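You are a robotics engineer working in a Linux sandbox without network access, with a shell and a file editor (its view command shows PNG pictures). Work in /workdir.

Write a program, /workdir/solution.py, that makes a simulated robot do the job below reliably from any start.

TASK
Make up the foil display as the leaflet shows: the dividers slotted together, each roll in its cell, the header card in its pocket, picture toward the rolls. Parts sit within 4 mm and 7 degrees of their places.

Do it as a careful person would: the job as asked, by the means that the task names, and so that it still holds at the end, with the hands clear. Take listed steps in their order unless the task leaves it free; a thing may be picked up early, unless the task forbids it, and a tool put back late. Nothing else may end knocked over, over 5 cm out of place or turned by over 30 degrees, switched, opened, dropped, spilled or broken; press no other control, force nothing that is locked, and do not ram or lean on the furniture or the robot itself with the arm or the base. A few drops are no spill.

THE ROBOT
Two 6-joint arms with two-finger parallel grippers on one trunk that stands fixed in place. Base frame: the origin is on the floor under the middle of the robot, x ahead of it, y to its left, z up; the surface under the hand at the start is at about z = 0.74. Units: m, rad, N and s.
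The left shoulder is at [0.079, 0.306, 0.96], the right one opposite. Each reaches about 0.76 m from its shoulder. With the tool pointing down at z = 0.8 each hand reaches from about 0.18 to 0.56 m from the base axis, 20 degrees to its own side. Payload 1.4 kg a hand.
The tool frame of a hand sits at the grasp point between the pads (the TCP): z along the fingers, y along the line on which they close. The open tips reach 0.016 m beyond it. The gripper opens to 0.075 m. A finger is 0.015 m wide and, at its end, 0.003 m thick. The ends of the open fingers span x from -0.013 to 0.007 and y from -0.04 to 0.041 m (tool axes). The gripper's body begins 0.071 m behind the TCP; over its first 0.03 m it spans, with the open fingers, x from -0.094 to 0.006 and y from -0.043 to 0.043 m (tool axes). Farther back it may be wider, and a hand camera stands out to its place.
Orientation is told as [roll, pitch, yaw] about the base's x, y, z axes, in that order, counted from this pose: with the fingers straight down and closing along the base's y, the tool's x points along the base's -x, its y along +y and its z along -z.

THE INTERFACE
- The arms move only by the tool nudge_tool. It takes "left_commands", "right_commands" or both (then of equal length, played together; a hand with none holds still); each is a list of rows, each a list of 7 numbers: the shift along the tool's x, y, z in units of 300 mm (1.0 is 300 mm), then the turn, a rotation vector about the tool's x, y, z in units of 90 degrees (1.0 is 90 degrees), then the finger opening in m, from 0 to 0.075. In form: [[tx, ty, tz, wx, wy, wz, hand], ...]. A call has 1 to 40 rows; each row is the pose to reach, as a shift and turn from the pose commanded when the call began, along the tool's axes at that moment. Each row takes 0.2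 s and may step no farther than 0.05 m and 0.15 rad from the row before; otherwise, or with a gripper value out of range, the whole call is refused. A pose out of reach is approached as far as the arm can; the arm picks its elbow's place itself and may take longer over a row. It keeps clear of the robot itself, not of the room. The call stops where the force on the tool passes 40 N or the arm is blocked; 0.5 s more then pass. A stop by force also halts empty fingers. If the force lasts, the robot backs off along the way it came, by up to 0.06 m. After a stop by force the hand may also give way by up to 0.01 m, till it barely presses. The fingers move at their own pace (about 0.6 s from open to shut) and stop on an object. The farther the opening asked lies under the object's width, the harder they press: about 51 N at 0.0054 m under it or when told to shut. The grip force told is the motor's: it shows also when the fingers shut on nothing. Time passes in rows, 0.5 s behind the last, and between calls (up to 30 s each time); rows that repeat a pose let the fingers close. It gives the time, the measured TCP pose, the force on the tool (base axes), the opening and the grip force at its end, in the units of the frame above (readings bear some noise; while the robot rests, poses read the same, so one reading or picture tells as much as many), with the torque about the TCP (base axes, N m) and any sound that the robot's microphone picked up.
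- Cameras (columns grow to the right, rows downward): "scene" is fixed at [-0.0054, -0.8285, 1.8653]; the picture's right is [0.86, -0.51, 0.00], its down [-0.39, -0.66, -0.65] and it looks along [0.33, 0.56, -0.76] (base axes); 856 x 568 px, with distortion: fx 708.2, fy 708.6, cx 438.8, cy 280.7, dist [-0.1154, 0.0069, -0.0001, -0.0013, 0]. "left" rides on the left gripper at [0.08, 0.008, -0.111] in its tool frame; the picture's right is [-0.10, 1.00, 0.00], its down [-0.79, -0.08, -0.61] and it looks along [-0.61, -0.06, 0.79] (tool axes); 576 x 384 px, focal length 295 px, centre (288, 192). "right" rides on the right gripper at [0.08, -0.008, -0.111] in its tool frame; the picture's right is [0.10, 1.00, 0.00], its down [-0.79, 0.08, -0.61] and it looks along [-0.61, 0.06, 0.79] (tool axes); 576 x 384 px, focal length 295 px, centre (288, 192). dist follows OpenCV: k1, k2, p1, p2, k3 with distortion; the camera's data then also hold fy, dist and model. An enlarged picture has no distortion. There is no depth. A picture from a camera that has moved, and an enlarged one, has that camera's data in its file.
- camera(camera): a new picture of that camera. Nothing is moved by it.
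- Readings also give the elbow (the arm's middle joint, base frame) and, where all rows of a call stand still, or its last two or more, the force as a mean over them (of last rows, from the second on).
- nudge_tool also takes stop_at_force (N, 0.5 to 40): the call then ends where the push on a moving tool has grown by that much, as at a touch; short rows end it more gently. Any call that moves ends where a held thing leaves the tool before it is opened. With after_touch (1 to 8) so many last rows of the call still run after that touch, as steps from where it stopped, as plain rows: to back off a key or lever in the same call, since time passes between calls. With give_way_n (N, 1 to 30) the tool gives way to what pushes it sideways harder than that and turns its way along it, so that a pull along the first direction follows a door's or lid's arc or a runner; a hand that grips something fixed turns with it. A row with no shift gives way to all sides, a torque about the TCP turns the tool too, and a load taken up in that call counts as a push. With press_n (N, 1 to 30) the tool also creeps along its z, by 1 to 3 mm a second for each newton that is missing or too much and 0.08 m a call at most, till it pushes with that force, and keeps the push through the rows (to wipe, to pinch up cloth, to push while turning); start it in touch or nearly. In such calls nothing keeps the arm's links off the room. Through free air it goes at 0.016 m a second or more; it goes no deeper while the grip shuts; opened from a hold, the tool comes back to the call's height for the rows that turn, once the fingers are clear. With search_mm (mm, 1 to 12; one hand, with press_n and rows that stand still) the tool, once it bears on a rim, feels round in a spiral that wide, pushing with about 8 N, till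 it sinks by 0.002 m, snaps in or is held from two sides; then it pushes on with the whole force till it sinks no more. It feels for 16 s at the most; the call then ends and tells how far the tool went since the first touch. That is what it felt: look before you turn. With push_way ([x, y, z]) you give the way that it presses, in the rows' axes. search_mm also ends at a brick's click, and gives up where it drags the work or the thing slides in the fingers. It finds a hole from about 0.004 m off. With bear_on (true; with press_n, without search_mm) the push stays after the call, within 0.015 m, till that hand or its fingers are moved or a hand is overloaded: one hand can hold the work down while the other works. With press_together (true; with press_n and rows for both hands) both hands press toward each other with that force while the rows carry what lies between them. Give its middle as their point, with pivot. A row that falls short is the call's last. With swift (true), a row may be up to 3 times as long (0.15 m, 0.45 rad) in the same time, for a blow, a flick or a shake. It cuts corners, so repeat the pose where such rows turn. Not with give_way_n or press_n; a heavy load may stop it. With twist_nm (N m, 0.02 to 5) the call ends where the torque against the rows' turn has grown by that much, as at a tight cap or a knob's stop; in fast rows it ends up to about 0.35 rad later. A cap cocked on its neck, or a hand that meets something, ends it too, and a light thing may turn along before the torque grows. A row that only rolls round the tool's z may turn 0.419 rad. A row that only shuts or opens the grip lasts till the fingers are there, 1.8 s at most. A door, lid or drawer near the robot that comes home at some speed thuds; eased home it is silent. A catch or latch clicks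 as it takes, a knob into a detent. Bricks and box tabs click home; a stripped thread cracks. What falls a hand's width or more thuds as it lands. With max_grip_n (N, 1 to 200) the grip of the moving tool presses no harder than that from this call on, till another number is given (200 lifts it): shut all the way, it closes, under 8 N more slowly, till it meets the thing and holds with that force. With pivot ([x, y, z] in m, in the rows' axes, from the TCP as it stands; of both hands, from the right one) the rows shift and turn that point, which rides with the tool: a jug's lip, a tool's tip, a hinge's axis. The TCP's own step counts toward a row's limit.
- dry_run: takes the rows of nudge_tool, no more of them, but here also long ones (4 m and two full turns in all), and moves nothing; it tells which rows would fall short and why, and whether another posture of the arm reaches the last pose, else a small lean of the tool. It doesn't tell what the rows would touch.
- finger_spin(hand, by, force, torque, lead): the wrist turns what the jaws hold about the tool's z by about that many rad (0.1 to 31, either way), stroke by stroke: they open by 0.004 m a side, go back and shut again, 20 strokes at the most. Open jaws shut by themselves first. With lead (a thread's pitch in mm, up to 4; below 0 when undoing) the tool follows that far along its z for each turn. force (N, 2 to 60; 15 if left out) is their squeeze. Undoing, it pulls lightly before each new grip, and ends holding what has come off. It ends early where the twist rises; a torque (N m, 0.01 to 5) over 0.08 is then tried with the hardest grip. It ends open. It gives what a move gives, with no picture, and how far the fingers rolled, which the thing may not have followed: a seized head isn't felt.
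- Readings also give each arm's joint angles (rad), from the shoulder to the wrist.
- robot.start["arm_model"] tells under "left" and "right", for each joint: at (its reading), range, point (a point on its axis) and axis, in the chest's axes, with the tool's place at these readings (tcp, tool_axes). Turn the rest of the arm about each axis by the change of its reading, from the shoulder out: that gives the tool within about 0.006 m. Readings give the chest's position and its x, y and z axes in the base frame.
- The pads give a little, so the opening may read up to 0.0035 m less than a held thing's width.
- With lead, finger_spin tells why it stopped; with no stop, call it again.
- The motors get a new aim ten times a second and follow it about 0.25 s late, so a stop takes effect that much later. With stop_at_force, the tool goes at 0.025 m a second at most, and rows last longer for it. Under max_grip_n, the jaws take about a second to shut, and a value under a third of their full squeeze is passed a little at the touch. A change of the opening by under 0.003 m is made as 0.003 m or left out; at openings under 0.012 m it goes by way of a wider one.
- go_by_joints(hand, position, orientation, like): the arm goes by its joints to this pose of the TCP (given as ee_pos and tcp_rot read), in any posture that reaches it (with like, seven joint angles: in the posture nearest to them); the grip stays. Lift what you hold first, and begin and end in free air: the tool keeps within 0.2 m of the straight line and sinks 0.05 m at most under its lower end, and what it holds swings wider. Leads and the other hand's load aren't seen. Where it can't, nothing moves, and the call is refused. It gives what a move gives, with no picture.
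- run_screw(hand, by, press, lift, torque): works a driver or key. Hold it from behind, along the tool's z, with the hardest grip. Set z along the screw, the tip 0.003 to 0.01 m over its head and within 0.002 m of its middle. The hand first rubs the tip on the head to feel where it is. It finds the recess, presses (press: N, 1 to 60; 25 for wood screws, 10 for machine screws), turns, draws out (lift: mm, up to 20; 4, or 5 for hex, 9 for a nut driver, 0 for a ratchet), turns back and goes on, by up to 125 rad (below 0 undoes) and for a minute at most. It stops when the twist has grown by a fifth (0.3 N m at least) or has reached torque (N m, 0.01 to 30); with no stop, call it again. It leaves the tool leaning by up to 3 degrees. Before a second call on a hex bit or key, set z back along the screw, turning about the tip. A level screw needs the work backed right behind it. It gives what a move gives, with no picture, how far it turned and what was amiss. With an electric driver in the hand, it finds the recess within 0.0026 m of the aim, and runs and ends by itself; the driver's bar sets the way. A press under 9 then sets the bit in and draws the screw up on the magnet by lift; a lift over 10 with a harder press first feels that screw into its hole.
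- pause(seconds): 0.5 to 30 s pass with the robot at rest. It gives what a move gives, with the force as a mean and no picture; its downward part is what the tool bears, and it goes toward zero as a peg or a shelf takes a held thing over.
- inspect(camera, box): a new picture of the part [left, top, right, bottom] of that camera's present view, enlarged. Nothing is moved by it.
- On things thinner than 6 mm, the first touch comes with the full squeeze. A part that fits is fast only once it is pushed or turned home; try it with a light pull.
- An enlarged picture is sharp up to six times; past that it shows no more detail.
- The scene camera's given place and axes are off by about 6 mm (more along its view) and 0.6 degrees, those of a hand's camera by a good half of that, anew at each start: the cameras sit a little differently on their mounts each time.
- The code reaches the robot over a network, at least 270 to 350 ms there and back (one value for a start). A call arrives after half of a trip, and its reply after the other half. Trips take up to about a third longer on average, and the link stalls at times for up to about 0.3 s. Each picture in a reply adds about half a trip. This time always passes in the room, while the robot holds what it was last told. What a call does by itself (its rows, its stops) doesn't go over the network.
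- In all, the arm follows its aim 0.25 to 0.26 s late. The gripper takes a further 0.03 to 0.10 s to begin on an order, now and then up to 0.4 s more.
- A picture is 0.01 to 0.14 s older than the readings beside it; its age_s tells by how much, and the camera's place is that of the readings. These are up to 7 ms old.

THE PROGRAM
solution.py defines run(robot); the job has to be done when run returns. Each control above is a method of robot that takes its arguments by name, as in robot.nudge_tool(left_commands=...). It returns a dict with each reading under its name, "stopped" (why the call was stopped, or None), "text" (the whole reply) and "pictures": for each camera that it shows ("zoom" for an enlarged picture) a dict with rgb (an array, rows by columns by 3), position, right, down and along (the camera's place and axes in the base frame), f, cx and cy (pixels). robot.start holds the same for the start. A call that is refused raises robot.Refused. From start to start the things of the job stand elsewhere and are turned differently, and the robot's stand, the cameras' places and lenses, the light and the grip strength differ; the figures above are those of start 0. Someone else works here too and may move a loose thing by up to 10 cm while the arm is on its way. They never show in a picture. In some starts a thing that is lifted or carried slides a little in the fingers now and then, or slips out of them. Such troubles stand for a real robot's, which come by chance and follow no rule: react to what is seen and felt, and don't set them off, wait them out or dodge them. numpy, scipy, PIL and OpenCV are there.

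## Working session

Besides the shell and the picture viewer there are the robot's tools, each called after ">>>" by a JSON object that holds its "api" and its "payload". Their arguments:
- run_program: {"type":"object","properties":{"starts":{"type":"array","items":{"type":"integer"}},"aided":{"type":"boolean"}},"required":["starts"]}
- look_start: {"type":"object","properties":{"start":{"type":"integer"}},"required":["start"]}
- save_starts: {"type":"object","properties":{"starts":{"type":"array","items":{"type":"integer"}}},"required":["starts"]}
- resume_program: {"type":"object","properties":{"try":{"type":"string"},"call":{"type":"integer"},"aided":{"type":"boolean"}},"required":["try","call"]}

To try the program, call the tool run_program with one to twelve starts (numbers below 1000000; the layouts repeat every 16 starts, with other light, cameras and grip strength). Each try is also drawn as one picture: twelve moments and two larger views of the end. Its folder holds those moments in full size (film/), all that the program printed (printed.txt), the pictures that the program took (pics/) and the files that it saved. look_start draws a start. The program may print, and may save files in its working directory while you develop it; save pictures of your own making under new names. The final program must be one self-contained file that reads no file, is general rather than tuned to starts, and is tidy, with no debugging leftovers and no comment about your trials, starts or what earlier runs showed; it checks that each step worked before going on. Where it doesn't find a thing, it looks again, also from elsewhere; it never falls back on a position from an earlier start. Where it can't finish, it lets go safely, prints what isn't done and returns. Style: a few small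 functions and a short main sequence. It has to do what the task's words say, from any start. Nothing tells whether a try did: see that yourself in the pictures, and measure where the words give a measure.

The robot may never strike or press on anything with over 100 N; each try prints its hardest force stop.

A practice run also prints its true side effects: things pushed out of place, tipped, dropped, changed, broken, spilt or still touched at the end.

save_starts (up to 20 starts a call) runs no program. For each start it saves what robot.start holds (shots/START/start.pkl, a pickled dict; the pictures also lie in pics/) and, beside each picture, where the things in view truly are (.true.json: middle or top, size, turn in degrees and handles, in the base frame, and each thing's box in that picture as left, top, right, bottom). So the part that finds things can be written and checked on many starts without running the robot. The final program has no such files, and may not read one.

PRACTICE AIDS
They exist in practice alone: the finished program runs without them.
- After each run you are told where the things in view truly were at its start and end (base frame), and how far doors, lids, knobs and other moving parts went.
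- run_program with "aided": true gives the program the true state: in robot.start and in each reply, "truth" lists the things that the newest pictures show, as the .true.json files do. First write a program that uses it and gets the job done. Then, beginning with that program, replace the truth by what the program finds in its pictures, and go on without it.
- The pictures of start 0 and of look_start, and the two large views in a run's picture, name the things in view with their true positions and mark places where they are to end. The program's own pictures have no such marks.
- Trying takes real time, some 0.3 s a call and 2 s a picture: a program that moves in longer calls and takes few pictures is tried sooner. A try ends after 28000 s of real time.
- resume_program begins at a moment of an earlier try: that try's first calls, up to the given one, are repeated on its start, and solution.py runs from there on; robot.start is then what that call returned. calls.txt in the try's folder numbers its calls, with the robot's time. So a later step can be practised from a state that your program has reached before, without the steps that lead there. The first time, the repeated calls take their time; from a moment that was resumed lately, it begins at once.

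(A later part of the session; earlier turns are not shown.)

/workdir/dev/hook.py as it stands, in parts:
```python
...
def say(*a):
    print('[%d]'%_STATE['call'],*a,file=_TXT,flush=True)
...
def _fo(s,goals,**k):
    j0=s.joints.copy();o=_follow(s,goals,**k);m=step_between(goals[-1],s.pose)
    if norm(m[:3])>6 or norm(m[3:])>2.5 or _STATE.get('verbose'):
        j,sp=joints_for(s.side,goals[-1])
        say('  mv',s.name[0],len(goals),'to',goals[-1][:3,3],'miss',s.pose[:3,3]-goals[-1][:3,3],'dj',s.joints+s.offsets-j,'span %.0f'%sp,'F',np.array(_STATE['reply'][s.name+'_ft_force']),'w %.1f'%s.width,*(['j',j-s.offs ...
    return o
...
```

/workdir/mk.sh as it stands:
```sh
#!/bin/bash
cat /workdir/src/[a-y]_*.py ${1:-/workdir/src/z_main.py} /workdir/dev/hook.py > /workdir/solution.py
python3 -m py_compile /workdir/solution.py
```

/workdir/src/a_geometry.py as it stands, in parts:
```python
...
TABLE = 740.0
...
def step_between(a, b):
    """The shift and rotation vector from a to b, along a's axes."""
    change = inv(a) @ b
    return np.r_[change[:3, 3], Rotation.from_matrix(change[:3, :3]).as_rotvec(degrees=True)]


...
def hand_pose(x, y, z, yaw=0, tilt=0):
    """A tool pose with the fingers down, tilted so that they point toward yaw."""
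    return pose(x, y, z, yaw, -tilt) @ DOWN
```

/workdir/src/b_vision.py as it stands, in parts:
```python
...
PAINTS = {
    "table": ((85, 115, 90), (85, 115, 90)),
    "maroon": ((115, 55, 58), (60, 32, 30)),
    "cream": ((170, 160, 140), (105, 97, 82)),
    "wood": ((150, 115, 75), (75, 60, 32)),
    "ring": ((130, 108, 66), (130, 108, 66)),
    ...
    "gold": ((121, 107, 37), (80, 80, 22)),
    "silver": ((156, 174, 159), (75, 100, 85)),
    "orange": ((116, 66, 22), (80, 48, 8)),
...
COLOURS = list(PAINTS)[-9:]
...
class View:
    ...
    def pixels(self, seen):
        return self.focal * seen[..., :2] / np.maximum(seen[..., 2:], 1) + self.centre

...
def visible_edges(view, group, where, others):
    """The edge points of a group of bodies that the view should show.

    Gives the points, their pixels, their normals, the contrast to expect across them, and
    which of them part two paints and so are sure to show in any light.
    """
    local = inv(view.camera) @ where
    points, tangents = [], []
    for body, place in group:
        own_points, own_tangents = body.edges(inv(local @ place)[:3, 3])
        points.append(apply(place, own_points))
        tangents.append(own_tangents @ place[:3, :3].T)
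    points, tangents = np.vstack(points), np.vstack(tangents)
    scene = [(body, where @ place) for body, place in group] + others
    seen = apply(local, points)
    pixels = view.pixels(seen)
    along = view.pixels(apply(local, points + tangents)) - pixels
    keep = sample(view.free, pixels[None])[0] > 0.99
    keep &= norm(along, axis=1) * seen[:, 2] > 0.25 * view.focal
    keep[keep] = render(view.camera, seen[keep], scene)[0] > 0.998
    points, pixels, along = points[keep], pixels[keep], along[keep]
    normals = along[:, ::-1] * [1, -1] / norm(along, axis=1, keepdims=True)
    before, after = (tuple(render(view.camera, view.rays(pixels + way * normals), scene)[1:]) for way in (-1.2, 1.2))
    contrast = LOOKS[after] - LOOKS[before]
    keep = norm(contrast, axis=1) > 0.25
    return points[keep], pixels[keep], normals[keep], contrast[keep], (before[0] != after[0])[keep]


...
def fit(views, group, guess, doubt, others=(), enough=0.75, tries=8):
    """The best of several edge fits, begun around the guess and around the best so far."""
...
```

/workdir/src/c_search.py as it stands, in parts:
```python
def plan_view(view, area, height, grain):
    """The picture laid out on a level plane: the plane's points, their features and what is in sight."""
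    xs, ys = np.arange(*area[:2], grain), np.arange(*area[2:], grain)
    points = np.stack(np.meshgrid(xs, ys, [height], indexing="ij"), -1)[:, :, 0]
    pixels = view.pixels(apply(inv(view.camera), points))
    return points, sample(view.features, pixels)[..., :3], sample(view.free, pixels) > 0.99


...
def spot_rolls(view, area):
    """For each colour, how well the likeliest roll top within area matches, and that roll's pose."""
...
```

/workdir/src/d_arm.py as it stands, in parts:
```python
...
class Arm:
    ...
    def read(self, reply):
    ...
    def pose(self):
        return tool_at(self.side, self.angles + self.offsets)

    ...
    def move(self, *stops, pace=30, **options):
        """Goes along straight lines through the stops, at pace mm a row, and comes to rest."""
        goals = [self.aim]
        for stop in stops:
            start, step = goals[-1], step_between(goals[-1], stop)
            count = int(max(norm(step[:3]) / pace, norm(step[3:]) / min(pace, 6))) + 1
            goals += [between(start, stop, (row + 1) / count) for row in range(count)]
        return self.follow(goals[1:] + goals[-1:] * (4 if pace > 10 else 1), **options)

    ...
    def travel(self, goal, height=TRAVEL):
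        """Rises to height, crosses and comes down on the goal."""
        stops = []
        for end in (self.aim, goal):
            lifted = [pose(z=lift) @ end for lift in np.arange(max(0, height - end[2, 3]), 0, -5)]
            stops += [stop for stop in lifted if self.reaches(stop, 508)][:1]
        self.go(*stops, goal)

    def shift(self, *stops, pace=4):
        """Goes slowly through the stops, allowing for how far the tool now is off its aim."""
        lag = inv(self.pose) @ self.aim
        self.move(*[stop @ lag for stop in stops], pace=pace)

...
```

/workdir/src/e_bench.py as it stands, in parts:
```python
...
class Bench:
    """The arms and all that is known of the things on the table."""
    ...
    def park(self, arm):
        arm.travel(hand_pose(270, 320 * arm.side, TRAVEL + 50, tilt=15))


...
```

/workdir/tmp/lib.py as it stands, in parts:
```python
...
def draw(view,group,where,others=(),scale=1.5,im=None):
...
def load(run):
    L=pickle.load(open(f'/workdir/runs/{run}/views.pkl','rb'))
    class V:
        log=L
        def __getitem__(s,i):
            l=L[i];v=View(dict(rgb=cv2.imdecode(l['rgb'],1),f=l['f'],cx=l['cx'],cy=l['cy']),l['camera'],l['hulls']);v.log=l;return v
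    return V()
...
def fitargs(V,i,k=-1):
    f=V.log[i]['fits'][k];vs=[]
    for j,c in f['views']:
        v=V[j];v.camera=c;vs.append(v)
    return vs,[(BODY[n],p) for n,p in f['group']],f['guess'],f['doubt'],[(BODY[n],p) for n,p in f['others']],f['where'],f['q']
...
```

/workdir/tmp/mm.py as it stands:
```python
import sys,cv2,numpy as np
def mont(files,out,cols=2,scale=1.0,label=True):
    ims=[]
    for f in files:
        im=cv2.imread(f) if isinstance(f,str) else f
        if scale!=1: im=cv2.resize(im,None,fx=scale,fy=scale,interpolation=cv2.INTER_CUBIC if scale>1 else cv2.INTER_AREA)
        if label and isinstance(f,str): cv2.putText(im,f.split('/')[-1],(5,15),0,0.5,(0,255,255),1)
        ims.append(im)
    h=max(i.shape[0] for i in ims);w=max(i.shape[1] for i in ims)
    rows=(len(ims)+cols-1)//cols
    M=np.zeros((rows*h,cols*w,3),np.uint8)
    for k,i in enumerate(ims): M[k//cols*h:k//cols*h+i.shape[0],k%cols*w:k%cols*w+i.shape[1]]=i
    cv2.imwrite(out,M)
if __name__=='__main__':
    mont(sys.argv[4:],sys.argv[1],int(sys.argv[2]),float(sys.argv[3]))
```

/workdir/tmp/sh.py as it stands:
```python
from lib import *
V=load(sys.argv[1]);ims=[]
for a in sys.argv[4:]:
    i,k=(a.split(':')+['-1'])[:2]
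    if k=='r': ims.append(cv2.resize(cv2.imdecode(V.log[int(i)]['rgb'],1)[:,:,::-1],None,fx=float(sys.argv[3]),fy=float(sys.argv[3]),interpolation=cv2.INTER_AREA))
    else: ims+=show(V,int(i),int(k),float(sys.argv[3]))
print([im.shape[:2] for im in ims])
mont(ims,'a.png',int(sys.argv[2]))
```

```bash
cd /workdir; sed -n '/calib miss/,$p' runs/016_start3/log.txt | cut -c1-150 | grep -v '^ ' | grep -v 'fit box.*q 0.[789]' | head -90; echo ======; sed -n '/calib miss/,$p' runs/016_start8/log.txt | cut -c1-150 | grep -v '^ ' | head -64
```

```text
[34] calib miss 1.9 n 14 0.2s box [492.   47.5] 28.3
[34]     right [ 1.3 -0.   0.  -1.1  0.3 -1.3] mount [ 0.3 -0.9 -5.4] [ 0.8 -0.   0. ]
[34]     left [-1.  -0.1  0.3  2.5  2.6 -0.3] mount [ 0.4 -1.  -3.8] [ 0.5 -0.3  0. ]
[36] search rest 16 0.83 [532. 252.] 21
[36] fit rest [16] q 0.83 moved [ 0.9 -1.6 -1.6  0.5 -0.1  0.5] 0.1s
[36] fit rest [16] q 0.08 moved [-10.8 -18.1 -14.5   1.2   0.1   3. ] 0.8s
[52] rolls [[502.0, -244.0], [396.0, -102.0], [684.0, -122.0], [420.0, -264.0], [602.0, -154.0], [532.0, -158.0], [416.0, -200.0], None, [456.0, -90.0
[55] fit rest [24] q 0.77 moved [-4.1 -3.   1.6  0.  -0.1 -0.2] 0.2s
[59]   mv l 7 to [393.  196.9 777.9] miss [13.   3.6  1.3] dj [-0.3  0.1 -0.2 -2.2  1.2 -1.9] span 308 F [5.1 1.3 1.7] w 2.1 j [ 16.3  27.  120.1  17.
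[60]   mv l 3 to [379.6 195.  779.2] miss [15.2  3.1  0.1] dj [-0.3  0.1  0.1 -3.1  1.2 -1.9] span 308 F [ 3.3 -0.1 -1.1] w 2.1 j [ 16.5  26.6 120.1  
[65] fit rest [25] q 0.85 moved [ 7.4 -1.3 -0.2  0.9 -0.4 -0.6] 0.3s
[72]   mv l 4 to [392.6  80.9 771.5] miss [ 7.7 -0.9  1.3] dj [-0.1  0.2 -0.4 -1.2  0.6 -0.7] span 358 F [ 3.8 -0.2  2.3] w 3.6
[73]   mv l 2 to [382.7  81.5 771.8] miss [ 9.5 -1.6  0.5] dj [ 0.   0.2 -0.1 -2.1  1.2 -0.3] span 357 F [ 3.7 -0.4  3.2] w 3.6 j [ 39.   36.4 105.9  
[78] JOB divider 1
[82] fit rest [28] q 0.71 moved [-3.5 -1.4  1.2  0.7 -0.1 -0.1] 1.2s
[90] fit divider 1 [29, 30] q 0.85 moved [ 0.1 -0.6 -0.  -0.3 -0.4  0.2] 0.1s
[94] fit divider 1 [31, 32] q 0.83 moved [ 0.   0.  -3.5  0.1 -0.2 -0.1] 0.1s
[94] steer divider 1 1.0 5.0 [-1.  -0.1 -4.8  0.4 -0.1 -0.1] grip [ 0.2 -0.6 -3.5 -0.2 -0.6  0.1]
[97] fit divider 1 [33, 34] q 0.81 moved [-0.1  0.  -0.2  0.1  0.   0. ] 0.1s
[97] steer divider 1 2.1 1.5 [ 1.6  1.2  1.4  0.5 -0.1 -0. ] grip [ 0.1 -0.6 -3.8 -0.1 -0.6  0.1]
[100] fit divider 1 [35, 36] q 0.82 moved [0.1 0.1 0.  0.  0.  0.1] 0.1s
[100] steer divider 1 0.6 1.1 [-0.6 -0.  -0.7  0.1  0.4  0.1] grip [ 0.2 -0.5 -3.8 -0.1 -0.6  0.2]
[101] entered [ 0.4 -1.2 -1.2  0.1  0.4  0.1]
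[102] down [ 1.2  0.9  1.6 -0.5 -1.1  0.1]
[105] JOB divider 2
[109] fit rest [38] q 0.77 moved [-0.7 -1.5 -1.2 -0.1 -0.  -0.3] 0.2s
[117] fit divider 2 [39, 40] q 0.84 moved [-0.1 -0.6  1.6 -0.4  0.  -0.2] 0.1s
[121] fit divider 2 [41, 42] q 0.83 moved [-0.5 -0.   0.2  0.2  0.   0.2] 0.1s
[121] steer divider 2 1.8 2.0 [0.3 1.3 1.9 0.3 0.1 0.4] grip [-0.7 -0.6  1.8 -0.2  0.1 -0. ]
[124] fit divider 2 [43, 44] q 0.84 moved [ 0.1  0.1 -0.1  0.   0.1  0. ] 0.1s
[124] steer divider 2 0.9 0.6 [ 0.4  0.5 -0.5  0.4  0.1  0.3] grip [-0.6 -0.6  1.7 -0.2  0.1 -0. ]
[125] entered [ 1.  -0.5 -1.9  0.4  0.1  0.4]
[126] down [ 2.2 -0.4  1.8 -0.4 -1.2  0. ]
[129] JOB divider 3
[133] fit rest [46] q 0.79 moved [-0.  -0.7 -0.8  0.   0.  -0.2] 0.2s
[141] fit divider 3 [47, 48] q 0.86 moved [ 1.3  0.1  1.2 -0.3  1.1  0.9] 0.1s
[145] fit divider 3 [49, 50] q 0.83 moved [-0.1  0.  -0.3 -0.2  0.   0.1] 0.1s
[145] steer divider 3 2.8 1.7 [ 1.3 -1.8  1.7 -0.6 -0.   0.6] grip [ 1.2  0.1  0.8 -0.5  1.1  1.1]
[148] fit divider 3 [51, 52] q 0.84 moved [-0.1  0.   0.1 -0.  -0.  -0. ] 0.1s
[148] steer divider 3 0.4 0.3 [-0.2  0.2  0.2 -0.  -0.1 -0.1] grip [ 1.1  0.2  0.9 -0.5  1.1  1.1]
[149] entered [ 1.8  2.   0.   0.3 -0.4 -0.4]
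[150] down [-1.5 -0.2  1.1  0.5 -0.3 -0.3]
[153] JOB divider 4
[157] fit rest [54] q 0.67 moved [-0.6 -0.  -0.2 -0.2  0.2  0.3] 1.1s
[165] fit divider 4 [55, 56] q 0.86 moved [-0.7 -0.2  1.6 -0.1  0.8  0.2] 0.1s
[169] fit divider 4 [57, 58] q 0.84 moved [-0.4 -0.1  0.3 -0.  -0.  -0.1] 0.1s
[169] steer divider 4 1.2 0.1 [ 0.3 -0.6  0.  -0.2  0.1  0.6] grip [-1.1 -0.3  1.9 -0.1  0.8  0.1]
[172] fit divider 4 [59, 60] q 0.90 moved [ 0.   0.   0.  -0.  -0.1  0. ] 0.1s
[172] steer divider 4 1.0 1.9 [-0.1  0.6 -1.5  0.1 -0.3 -0.3] grip [-1.1 -0.3  1.9 -0.1  0.7  0.1]
[173] entered [ 0.7 -1.1  1.1  0.1 -0.3 -0.6]
[174] down [-0.4  0.6  0.5  0.2 -0.3  0.1]
[177] JOB gold roll
[181] fit gold roll [62] q 0.82 moved [ 5.7  0.8 -2.1 -0.6 -0.6 -0. ] 0.0s
[189] fit gold roll [63, 64] q 0.81 moved [-1.2  0.3  0.5 -0.   1.   0. ] 0.1s
[190]   mv r 4 to [485.7 106.  856.9] miss [-2.4 -4.7 -6.6] dj [ 0.   0.5 -0.2  1.3  0.8  0.2] span 476 F [ 3.3  2.7 -0.8] w 36.3 j [ 37.4  54.4  59.2
[191]   mv r 2 to [488.1 106.6 857.5] miss [-4.2 -2.9 -7.2] dj [0.  0.3 0.5 0.7 0.5 0.1] span 475 F [ 4.4  3.4 -1. ] w 36.3 j [ 37.3  54.3  59.6  31.8
[193] fit gold roll [65, 66] q 0.82 moved [-0.5  0.   0.3  0.1 -0.4 -0. ] 0.1s
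[193] steer gold roll 2.0 2.2 [ 1.4  1.4 -2.2  0.1 -0.5  0.6] grip [-1.6  0.3  0.8  0.   0.7 -0. ]
[196] fit gold roll [67, 68] q 0.83 moved [ 0.  -0.   0.   0.   0.1 -0. ] 0.1s
[196] steer gold roll 4.2 6.1 [ 3.9 -1.5  6.1 -0.2 -0.8  0.4] grip [-1.6  0.3  0.8  0.1  0.8 -0. ]
[199] fit gold roll [69, 70] q 0.82 moved [-0.1  0.   0.1  0.  -0.2 -0. ] 0.1s
[199] steer gold roll 0.5 1.6 [-0.2 -0.4  1.6  0.  -0.1  0.2] grip [-1.7  0.3  0.9  0.1  0.6 -0. ]
[200] entered [-1.5 -0.6  1.5 -0.1 -0.   0. ]
[201] down [-0.1 -2.1  1.2 -0.3 -0.1 -0. ]
[204] JOB silver roll
[208] fit silver roll [72] q 0.77 moved [ 1.  -0.1  0.3  0.2 -0.5  0. ] 0.0s
[216] fit silver roll [73, 74] q 0.63 moved [ 0.7 -0.1  0.1 -0.5  1.   0. ] 0.4s
[220] fit silver roll [75, 76] q 0.57 moved [-0.5 -0.1  0.1 -0.1  0.3  0. ] 0.4s
[220] steer silver roll 1.2 2.4 [ 1.  -0.6  2.4 -0.2 -0.   0.5] grip [ 0.2 -0.2  0.2 -0.6  1.2  0. ]
[223] fit silver roll [77, 78] q 0.55 moved [-0.3 -0.   0.  -0.  -0.1 -0. ] 0.4s
[223] steer silver roll 1.9 3.1 [-1.6  0.9 -3.1  0.2 -0.3  0.3] grip [-0.1 -0.2  0.2 -0.6  1.1  0. ]
[226] fit silver roll [79, 80] q 0.65 moved [0.3 0.1 0.  0.3 0.1 0. ] 0.4s
[226] steer silver roll 4.7 7.0 [ 3.1 -3.6  7.  -0.2 -0.7  0.1] grip [ 0.2 -0.   0.2 -0.3  1.2 -0. ]
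[229] fit silver roll [81, 82] q 0.51 moved [-0.5 -0.1  0.  -0.1 -0.1  0. ] 0.4s
[229] steer silver roll 3.5 3.0 [-2.4  2.5 -3.   0.6  0.1  0.1] grip [-0.2 -0.1  0.3 -0.5  1.1 -0. ]
[232] fit silver roll [83, 84] q 0.61 moved [ 0.5  0.  -0.1  0.   0.1  0. ] 0.4s
[232] steer silver roll 2.7 3.1 [ 1.5 -2.3  3.1 -0.5  0.1 -0.1] grip [ 0.2 -0.1  0.2 -0.4  1.2 -0. ]
[235] fit silver roll [85, 86] q 0.54 moved [-0.4  0.1  0.1  0.1  0.1  0. ] 0.4s
[235] steer silver roll 2.6 3.5 [-1.7  1.9 -3.5  0.2  0.4 -0.5] grip [-0.2  0.   0.3 -0.3  1.3 -0. ]
[236] entered [ 6.3 -0.2  5.8 -0.2 -1.3 -0. ]
[240] fit silver roll [87, 88] q 0.31 moved [ 0.   0.1  0.2 -0.4  1.1  0. ] 0.4s
[240] Traceback (most recent call last):
<run_path>.Trouble: the silver roll is not in the hand

======
[34] calib miss 2.5 n 14 0.2s box [447.    0.2] -12.4
[34]     right [-0.1 -0.   0.1  0.6 -2.2 -0.4] mount [-6.5  1.8  6.7] [0.5 0.1 0.1]
[34]     left [-1.8  0.3  0.4  3.5  1.3  3. ] mount [-6.8 -1.6  3.9] [0.1 0.2 0.1]
[36] search rest 16 0.50 [408. 248.] -1
[36] fit rest [16] q 0.30 moved [-3.2  2.8  0.7  0.8 -3.3  2.4] 0.6s
[36] fit rest [16] q 0.12 moved [ 7.5 -6.5  9.7  0.6 -2.7 -0.7] 0.7s
[38] search rest 17 0.61 [356. 252.] -3
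[38] fit rest [17] q 0.87 moved [ 3.5 -1.7 -2.   0.4  0.5  0.8] 0.1s
[38] fit rest [17] q 0.10 moved [ 4.7 -6.9  9.4 -0.1 -2.2  1.2] 0.8s
[48] rolls [[456.0, -336.0], [364.0, -132.0], [538.0, -216.0], [336.0, -302.0], [544.0, -138.0], [472.0, -272.0], [292.0, -194.0], [538.0, -316.0], [4
[51] fit box [22] q 0.93 moved [-2.4  2.4  0.1  0.   0.   0.3] 0.1s
[61] fit box [23] q 0.94 moved [ 3.8 -0.3  0.1 -0.1  0.   0.5] 0.1s
[61] JOB divider 1
[65] fit rest [24] q 0.80 moved [-4.8 -4.3  1.9  0.1 -0.2 -0.2] 0.2s
[72] fit box [25] q 0.97 moved [-3.   0.1 -0.3 -0.1 -0.1 -0. ] 0.1s
[73] fit box [26] q 0.85 moved [ 1.2 -1.3  0.8  0.1  0.  -0.3] 0.1s
[73] fit divider 1 [25, 26] q 0.90 moved [ 0.1 -0.5 -2.7 -0.3 -0.1 -0. ] 0.1s
[74] TEXT None ['left hand out of reach, approached as far as the arm can: row 2 (row 2: the arm would meet the other arm; short by 0.006 m and 0.0 ra
[74]   mv l 3 to [424.1  28.  827.3] miss [2.4 1.3 7.4] dj [-0.4  0.2 -2.2  2.9 -0.7 -1. ] span 406 F [0.7 0.  1.3] w 1.8
[75] TEXT None ['left hand out of reach, approached as far as the arm can: row 1 (row 1: the arm would meet the other arm; short by 0.003 m and 0.0 ra
[75]   mv l 5 to [421.4  28.2 815.1] miss [ 5.   1.2 19.5] dj [-0.6 -0.3 -4.5  6.  -1.  -1.3] span 400 F [0.7 0.9 1.6] w 1.8 j [ 36.5  37.7  91.9  28.
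[76] fit box [27] q 0.95 moved [ 0.3 -0.1  0.1 -0.  -0.1 -0. ] 0.1s
[77] fit box [28] q 0.86 moved [-0.1  0.   0.1  0.   0.  -0. ] 0.1s
[77] fit divider 1 [27, 28] q 0.91 moved [ 0.   0.1 -0.   0.   0.   0.1] 0.1s
[77] steer divider 1 2.6 12.0 [ 1.2  2.2 11.9 -0.3  0.1  0. ] grip [ 0.1 -0.4 -2.7 -0.3 -0.   0.1]
[78] TEXT None ['left hand out of reach, approached as far as the arm can: row 3 (row 3: the arm would meet the other arm; short by 0.004 m and 0.0 ra
[78]   mv l 5 to [419.   28.2 803. ] miss [ 4.9  2.  25.6] dj [-0.7 -0.9 -5.1  7.5 -1.  -1.5] span 394 F [ 1.4 -1.3 -0.8] w 1.8 j [ 36.7  38.3  94.   
[79] fit box [29] q 0.95 moved [-0.2  0.1  0.5 -0.  -0.  -0. ] 0.1s
[80] fit box [30] q 0.85 moved [-0.  0.  0.  0.  0.  0.] 0.1s
[80] fit divider 1 [29, 30] q 0.91 moved [ 0.1 -0.1 -0.7  0.   0.1 -0. ] 0.1s
[80] steer divider 1 0.5 5.1 [-0.4  0.1  4.8 -0.2  0.3 -0.1] grip [ 0.2 -0.5 -3.5 -0.2  0.   0. ]
[81]   mv l 5 to [418.9  27.5 798.2] miss [ 4.1  1.1 27.6] dj [-0.6 -1.3 -4.9  7.6 -1.  -1. ] span 391 F [ 2.4 -1.4  0.3] w 1.8 j [ 36.8  38.7  94.7  
[82] fit box [31] q 0.94 moved [ 0.3 -0.6  0.5 -0.1 -0.   0. ] 0.1s
[83] fit box [32] q 0.85 moved [ 0.1  0.  -0.   0.1 -0.   0. ] 0.1s
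[83] fit divider 1 [31, 32] q 0.87 moved [-0.1  0.1  0.8  0.  -0.   0.1] 0.1s
[83] steer divider 1 1.5 2.3 [ 0.5 -1.   2.3 -0.1  0.   0.4] grip [ 0.1 -0.4 -2.6 -0.2  0.   0.1]
[84] TEXT None ['left hand out of reach, approached as far as the arm can: row 4 (row 4: the arm would meet the other arm; short by 0.003 m and 0.0 ra
[84]   mv l 5 to [420.   28.  795.9] miss [ 3.2  0.7 30.6] dj [-0.5 -1.8 -4.9  7.9 -0.8 -0.5] span 391 F [ 2.1 -0.1  0.1] w 1.8 j [ 36.7  39.   94.7  
[85] fit box [33] q 0.95 moved [ 0.2  0.3 -0.   0.  -0.1 -0. ] 0.1s
[86] fit box [34] q 0.84 moved [-0.1  0.   0.1 -0.   0.  -0. ] 0.1s
[86] fit divider 1 [33, 34] q 0.83 moved [-0.   0.1 -0.1  0.  -0.   0.1] 0.1s
[86] steer divider 1 1.4 2.9 [ 0.7 -0.8  2.8 -0.  -0.   0.4] grip [ 0.1 -0.4 -2.7 -0.2 -0.   0.1]
[87]   mv l 5 to [420.8  28.6 793. ] miss [ 3.6 -0.9 34.5] dj [-0.5 -2.2 -5.1  8.2 -0.8 -0.1] span 392 F [-1.9  0.7  0.3] w 1.8 j [ 36.6  39.5  94.7  
[88] fit box [35] q 0.95 moved [-0.3 -0.1 -0.2 -0.   0.1 -0.1] 0.1s
[89] fit box [36] q 0.85 moved [ 0.  -0.  -0.  -0.1  0.  -0. ] 0.1s
[89] fit divider 1 [35, 36] q 0.91 moved [ 0.1 -0.1  0.2  0.   0.  -0.1] 0.1s
[89] steer divider 1 2.1 4.5 [ 2.   0.5  4.3  0.2 -0.2  0.2] grip [ 0.1 -0.4 -2.5 -0.2 -0.   0. ]
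[90] TEXT None ['left hand out of reach, approached as far as the arm can: row 4 (row 4: the arm would meet the other arm; short by 0.004 m and 0.0 ra
[90]   mv l 5 to [420.1  30.2 788.7] miss [ 2.5 -0.7 37.4] dj [-0.5 -2.8 -4.9  8.5 -0.6  0.1] span 391 F [ 2.8 -1.6  0.6] w 1.8 j [ 36.4  39.9  94.9  
[91] fit box [37] q 0.96 moved [ 0.5  0.3  0.4  0.  -0.1  0.1] 0.1s
[92] fit box [38] q 0.84 moved [ 0.  0. -0.  0. -0.  0.] 0.1s
[92] fit divider 1 [37, 38] q 0.89 moved [-0.   0.  -0.1 -0.1  0.   0.1] 0.1s
[92] steer divider 1 1.7 2.5 [-0.2 -1.5  2.4 -0.1  0.1  0.2] grip [ 0.1 -0.4 -2.6 -0.2  0.   0.1]
[93] TEXT None ['left hand out of reach, approached as far as the arm can: row 2 (row 2: the arm would meet the other arm; short by 0.005 m and 0.0 ra
[93]   mv l 7 to [421.3  33.  777.3] miss [ 1.1 -3.4 48.6] dj [-0.  -4.  -5.8 10.6 -0.4  0.7] span 388 F [ 1.6 -1.6 -0.2] w 1.8 j [ 36.   41.1  95.9  
[93] entered [ 3.3 -1.7 11.1 -0.1  0.1  0.2]
[94]   mv l 5 to [422.9  32.8 800. ] miss [ 2.5 -5.  45.4] dj [ 0.  -2.6 -7.1 10.4 -0.4  0.7] span 393 F [-0.1 -0.9 -1.2] w 1.8 j [ 35.9  38.7  94.2  
[95]   mv l 3 to [421.5  34.4 793.2] miss [ 0.4 -3.9 47.7] dj [ 0.  -3.  -7.2 11.6 -0.4  0.6] span 390 F [ 3.4 -1.5 -0.8] w 1.8 j [ 35.8  39.1  95.2  
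[96] fit box [39] q 0.96 moved [ 0.2 -0.   0.  -0.1  0.1 -0. ] 0.1s
[97] fit box [40] q 0.86 moved [-0.1  0.   0.1  0.   0.   0. ] 0.1s
[97] fit divider 1 [39, 40] q 0.88 moved [-0.1  0.1 -0.1 -0.   0.1  0.1] 0.1s
[98]   mv l 4 to [424.3  33.  783. ] miss [ 1.4 -2.9 51.6] dj [-0.1 -4.  -6.4 11.4 -0.3  0.4] span 388 F [-0.2 -0.8  1.2] w 1.8 j [ 35.7  40.4  95.7  
[99] TEXT None ['left hand out of reach, approached as far as the arm can: row 3 (row 3: the arm would meet the other arm; short by 0.005 m and 0.0 ra
[99]   mv l 4 to [422.5  32.5 772.2] miss [ 3.  -2.3 55.9] dj [-0.1 -4.9 -5.9 11.3 -0.1  0.2] span 388 F [-1.1  0.2  1.2] w 1.8 j [ 35.8  41.8  96.   
```

```bash
cd /workdir/tmp && python3 sh.py 016_start3 4 0.68 69:0 69:1 72 79:0 79:1 87:1 17:r 18:r 19:r 22:r 57:1
```

```text
[(261, 392), (261, 392), (261, 392), (261, 392), (261, 392), (261, 392), (261, 392), (261, 392), (261, 392), (261, 392), (261, 392), (261, 392), (261, 392), (261, 392), (261, 392)]
```

View /workdir/tmp/a.png

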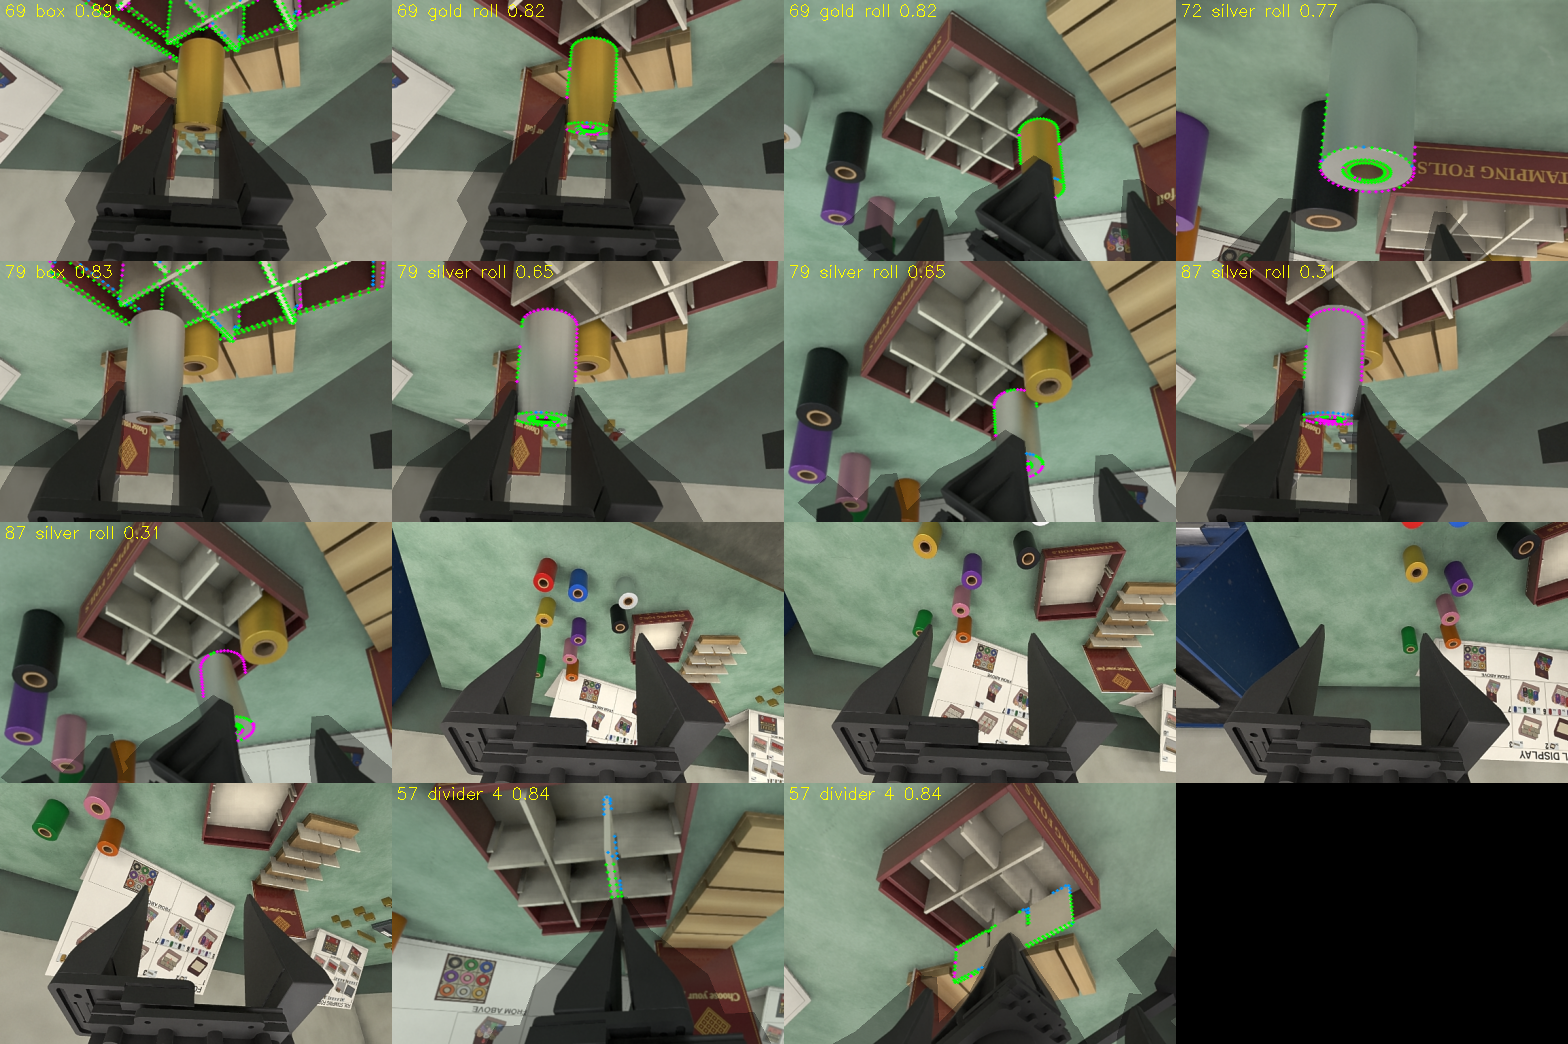

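```bash
cd /workdir && cat > dev/x4.py <<'E'
def run(robot):
    b=Bench(robot);b.park(b.left);R=b.right;rng=np.random.default_rng(1)
    for base in (hand_pose(490,60,880,70,25),hand_pose(400,0,880,50,20)):
        R.travel(base)
        for name,up,pace in (('A',8,4),('B',14,4),('C',14,2),('D',14,1),('E',0,.4),('F',25,3)):
            out=[]
            for i in range(3):
                goal=pose(*rng.normal(0,1.5,2),0)@base
                for k in range(3):
                    R.shift(*([pose(z=up)@goal] if up else []),goal,pace=pace)
                    out.append((R.pose-goal)[:3,3])
            say(name,up,pace,'lag',(R.pose-R.aim)[:3,3],'rms',np.sqrt(np.mean(np.square(out),0)),' '.join('%.1f,%.1f,%.1f'%tuple(o) for o in out))
        say(_STATE['reply']['text'][:0])
    r=robot.dry_run(right_commands=[[0,1,0,0,0,0,.05],[0,1.8,0.1,0,0,0,.05]]);say(list(r),r['text'])
    r=robot.dry_run(right_commands=[[0,0,-.1,0,0,0,.05]]);say(r['text'])
E
sed -i 's/if norm(m\[:3\])>6 or norm(m\[3:\])>2.5 or/if norm(m[:3])>12 or norm(m[3:])>3.5 or/' dev/hook.py
sed -i 's/norm(step\[3:\]) \/ min(pace, 6))/norm(step[3:]) \/ min(pace \/ 3, 6))/' src/d_arm.py; grep -n "count = int" src/d_arm.py; ./mk.sh dev/x4.py
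```

```text
112:            count = int(max(norm(step[:3]) / pace, norm(step[3:]) / min(pace / 3, 6))) + 1
```

>>> {"api": "run_program", "payload": {"starts": [3], "aided": true}}

```text
start 3: the program ran to its end; ended at 430 s after 113 calls; force stops 0; side effects: none; picture: runs/017_start3/film.png
truly, at the start (base frame, m): display box middle [0.493, 0.035, 0.762], turned -63.0 degrees; slotted divider middle [0.455, 0.201, 0.766], turned -70.0 degrees; slotted divider middle [0.498, 0.216, 0.766], turned -70.0 degrees; slotted divider middle [0.54, 0.231, 0.766], turned -70.0 degrees; slotted divider middle [0.583, 0.246, 0.766], turned -70.0 degrees; header card middle [0.623, 0.26, 0.821], turned -70.0 degrees; gold foil roll middle [0.5, -0.251, 0.772], turned -115.0 degrees; silver foil roll middle [0.396, -0.11, 0.772], turned -94.0 degrees; orange foil roll middle [0.678, -0.136, 0.772], turned -95.0 degrees; red foil roll middle [0.416, -0.269, 0.772], turned -76.0 degrees; pink foil roll middle [0.601, -0.165, 0.772], turned -125.0 degrees; purple foil roll middle [0.529, -0.166, 0.772], turned -87.0 degrees; blue foil roll middle [0.414, -0.205, 0.772], turned -98.0 degrees; green foil roll middle [0.699, -0.232, 0.772], turned -110.0 degrees; black foil roll middle [0.46, -0.094, 0.772], turned -81.0 degrees; small letter t block middle [0.42, 0.59, 0.752], turned -98.0 degrees
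truly, at the end (base frame, m): display box middle [0.493, 0.035, 0.762], turned -63.0 degrees; slotted divider middle [0.455, 0.201, 0.766], turned -70.0 degrees; slotted divider middle [0.498, 0.216, 0.766], turned -70.0 degrees; slotted divider middle [0.54, 0.231, 0.766], turned -70.0 degrees; slotted divider middle [0.583, 0.246, 0.766], turned -70.0 degrees; header card middle [0.623, 0.26, 0.821], turned -70.0 degrees; gold foil roll middle [0.5, -0.251, 0.772], turned -115.0 degrees; orange foil roll middle [0.678, -0.136, 0.772], turned -95.0 degrees; red foil roll middle [0.416, -0.269, 0.772], turned -76.0 degrees; pink foil roll middle [0.601, -0.165, 0.772], turned -125.0 degrees; purple foil roll middle [0.529, -0.166, 0.772], turned -87.0 degrees; blue foil roll middle [0.414, -0.205, 0.772], turned -98.0 degrees; green foil roll middle [0.699, -0.232, 0.772], turned -110.0 degrees; black foil roll middle [0.46, -0.094, 0.772], turned -81.0 degrees; slotted rest middle [0.54, 0.231, 0.749], turned -70.0 degrees; small letter t block middle [0.42, 0.59, 0.752], turned -98.0 degrees
```

```bash
cd /workdir && cut -c1-400 runs/017_start3/log.txt
```

```text
[11] A 8 4 lag [-1.9 -3.4 -4.2] rms [1.5 1.6 2. ] -3.2,-3.8,-5.4 -1.0,0.1,-1.0 0.1,0.9,-1.3 -1.9,2.4,-0.2 0.3,0.8,1.5 -0.7,-0.4,-0.3 1.7,-1.0,0.7 0.8,-1.0,-1.3 -1.2,-0.6,-0.2
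[20] B 14 4 lag [-1.  -3.4 -3.5] rms [1.1 0.7 0.6] 1.7,0.0,0.5 -1.5,-0.3,-0.2 0.2,1.2,-0.7 -1.8,0.7,0.7 1.2,0.8,0.7 0.0,-0.2,-0.7 0.2,-0.8,0.2 0.1,-1.1,-0.7 0.8,-0.1,0.9
[29] C 14 2 lag [-3.3 -0.6 -3.8] rms [0.6 0.8 0.6] 0.0,-0.5,-1.2 0.9,0.4,1.0 -0.6,0.7,0.0 -0.6,-0.2,-0.4 -0.6,0.2,0.6 -0.4,0.3,-0.5 -0.5,1.7,0.3 -1.0,0.9,0.2 0.4,-0.7,-0.3
[38] D 14 1 lag [-1.9 -2.6 -4.2] rms [0.7 0.6 0.9] 1.4,-0.8,0.8 1.3,-0.9,1.7 0.5,-1.2,-1.4 -0.4,-0.1,-0.7 -0.2,0.4,-0.0 -0.3,0.5,-0.1 0.1,0.4,-0.8 -0.5,-0.1,0.4 -0.6,-0.2,-0.3
[47] E 0 0.4 lag [1.8 2.3 2. ] rms [1.7 1.2 3.2] 1.1,0.4,0.7 -0.4,-0.4,-1.0 1.0,0.7,1.2 2.0,2.3,5.8 -2.6,-1.3,-4.8 -1.6,-0.5,-2.0 1.6,1.5,4.8 -0.1,0.3,-0.6 2.5,1.8,2.2
[56] F 25 3 lag [-3.3 -1.9 -4.7] rms [1.7 1.8 2. ] -4.5,-3.7,-5.5 0.2,-0.5,0.3 0.8,-0.2,-1.2 0.2,-2.6,-0.9 0.1,0.7,1.5 0.2,1.1,-0.1 -1.7,1.8,0.0 0.5,0.3,-0.4 -1.0,-1.4,-0.3
[56] 
[66] A 8 4 lag [-0.3 -2.5  1.8] rms [0.7 0.8 1.2] 0.3,1.2,0.3 0.1,1.5,-0.8 -1.0,0.0,-2.0 1.2,0.5,2.6 -0.4,-0.9,-1.0 -0.1,-0.7,-0.2 1.0,-0.4,-0.2 0.6,-0.5,1.0 -0.5,-0.9,-0.7
[75] B 14 4 lag [-1.8  0.3  2.8] rms [0.5 0.7 0.9] -0.4,1.3,0.2 -1.0,0.3,-0.4 0.0,1.2,0.6 -0.4,-0.8,-0.5 0.8,0.2,-0.1 0.1,-0.3,0.0 -0.8,0.2,-1.5 -0.2,0.4,2.0 0.3,0.4,0.7
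[84] C 14 2 lag [-0.7 -0.6  1.7] rms [0.5 0.9 0.8] 0.1,-1.2,-0.2 0.9,-0.5,-0.4 -0.0,-1.5,-0.8 -0.2,0.8,-1.1 -0.3,0.7,1.0 -0.0,0.9,1.0 0.4,0.0,0.0 -0.7,-0.6,-1.1 0.9,0.5,0.5
[93] D 14 1 lag [ 0.5 -1.5  1. ] rms [0.4 0.6 0.6] -0.2,-0.4,-0.2 0.2,-0.2,0.5 -0.0,-0.2,-0.0 0.9,-1.4,-0.7 0.4,-0.1,-0.0 0.0,0.3,1.0 0.3,0.4,0.4 -0.3,-0.2,-1.0 0.1,0.7,-0.7
[102] E 0 0.4 lag [-0.   0.2  1. ] rms [1.4 1.2 1.4] -0.3,1.4,0.3 -1.1,0.7,-0.5 1.5,1.8,0.9 -1.9,-1.6,-2.8 -0.5,-0.5,-1.0 -0.6,-0.3,-0.9 -0.8,-0.9,0.8 0.2,-0.7,1.4 2.8,1.8,1.8
[111] F 25 3 lag [-1.5 -1.4  1.6] rms [0.6 1.  1. ] -0.6,-2.5,1.4 0.5,-0.6,-0.3 0.5,0.1,-1.8 -0.6,0.7,1.3 -0.2,1.1,0.6 -1.1,0.3,-0.2 -0.1,-0.2,-0.9 -0.6,-0.7,0.6 0.7,0.2,0.0
[111] 
[112] ['stopped', 'text', 'right hand would fall short', 'truth', 'pictures'] right hand would fall short: row 1, 2 (row 1: the arm would meet the robot's body; short by 0.031 m and 0.0 rad; no clear posture reaches the last pose from here)
[113] every row is in reach
```

```bash
cd /workdir && python3 - <<'E'
def sub(f,a,b):
    s=open(f).read();assert s.count(a)==1,(f,a,s.count(a));open(f,'w').write(s.replace(a,b))
f='src/b_vision.py'
sub(f,'"silver": ((156, 174, 159), (75, 100, 85))','"silver": ((160, 168, 156), (108, 110, 102))')
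sub(f,'''    return points[keep], pixels[keep], normals[keep], contrast[keep], (before[0] != after[0])[keep]
''','''    mirrors = [(paint == list(PAINTS).index("silver")) & (side == 1) for paint, side in (before, after)]
    sure = (before[0] != after[0]) & ~mirrors[0] & ~mirrors[1]
    return points[keep], pixels[keep], normals[keep], contrast[keep], sure[keep]
''')
E
cd tmp && cat > r4.py <<'E'
from lib import *
V=load('016_start3')
for i in range(17,24):
    print(i,' '.join('%s %.2f'%(c[:3],s) for c,(s,w) in zip(COLOURS,spot_rolls(V[i],(230,800,-520,160)))))
ims=[]
for i in(19,22):
    v=V[i];ims.append(cv2.resize(np.uint8(np.clip(np.exp(plan_view(v,(640,760,-280,-90),TABLE+64,.5)[1])-8,0,255))[:,:,::-1],None,fx=1,fy=1))
for i in(72,73,79,87):
    vs,g,guess,doubt,o,w,q=fitargs(V,i);w2,q2=fit(vs,g,guess,doubt,o);print(i,q,q2,step_between(w,w2))
    if i in(72,87): ims+=[draw(v,g,w2,o,.8) for v in vs]
mont(ims,'a.png',3)
E
python3 r4.py
```

```text
17 gol -0.00 sil 0.77 ora -0.00 red 0.74 pin 0.51 pur 0.57 blu 0.76 gre -0.00 bla 0.39
18 gol 0.78 sil -0.00 ora 0.42 red -0.00 pin 0.82 pur 0.73 blu -0.00 gre -0.00 bla 0.64
19 gol 0.78 sil -0.00 ora -0.00 red -0.00 pin 0.70 pur 0.71 blu -0.00 gre -0.00 bla 0.64
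20 gol 0.47 sil 0.71 ora -0.00 red 0.57 pin -0.00 pur -0.00 blu -0.00 gre -0.00 bla 0.16
21 gol 0.77 sil 0.79 ora -0.00 red 0.67 pin -0.00 pur -0.00 blu 0.74 gre -0.00 bla -0.00
22 gol -0.00 sil -0.00 ora 0.49 red -0.00 pin 0.82 pur -0.00 blu -0.00 gre 0.21 bla -0.00
23 gol 0.78 sil -0.00 ora 0.23 red -0.00 pin 0.67 pur 0.47 blu -0.00 gre -0.00 bla -0.00
72 0.765650741350906 0.7508665511265168 [ 2.37 -0.24 -0.89 -0.19 -0.54  0.  ]
73 0.6342308717675287 0.7642307692307696 [-0.04  0.03  0.03  0.05 -0.04 -0.  ]
79 0.6475475743768427 0.7995418098510886 [ 0.    0.01  0.06  0.08 -0.07  0.  ]
87 0.31037112353838336 0.42333582647718765 [-0.75  0.33 -0.11 -0.01  0.42  0.  ]
```

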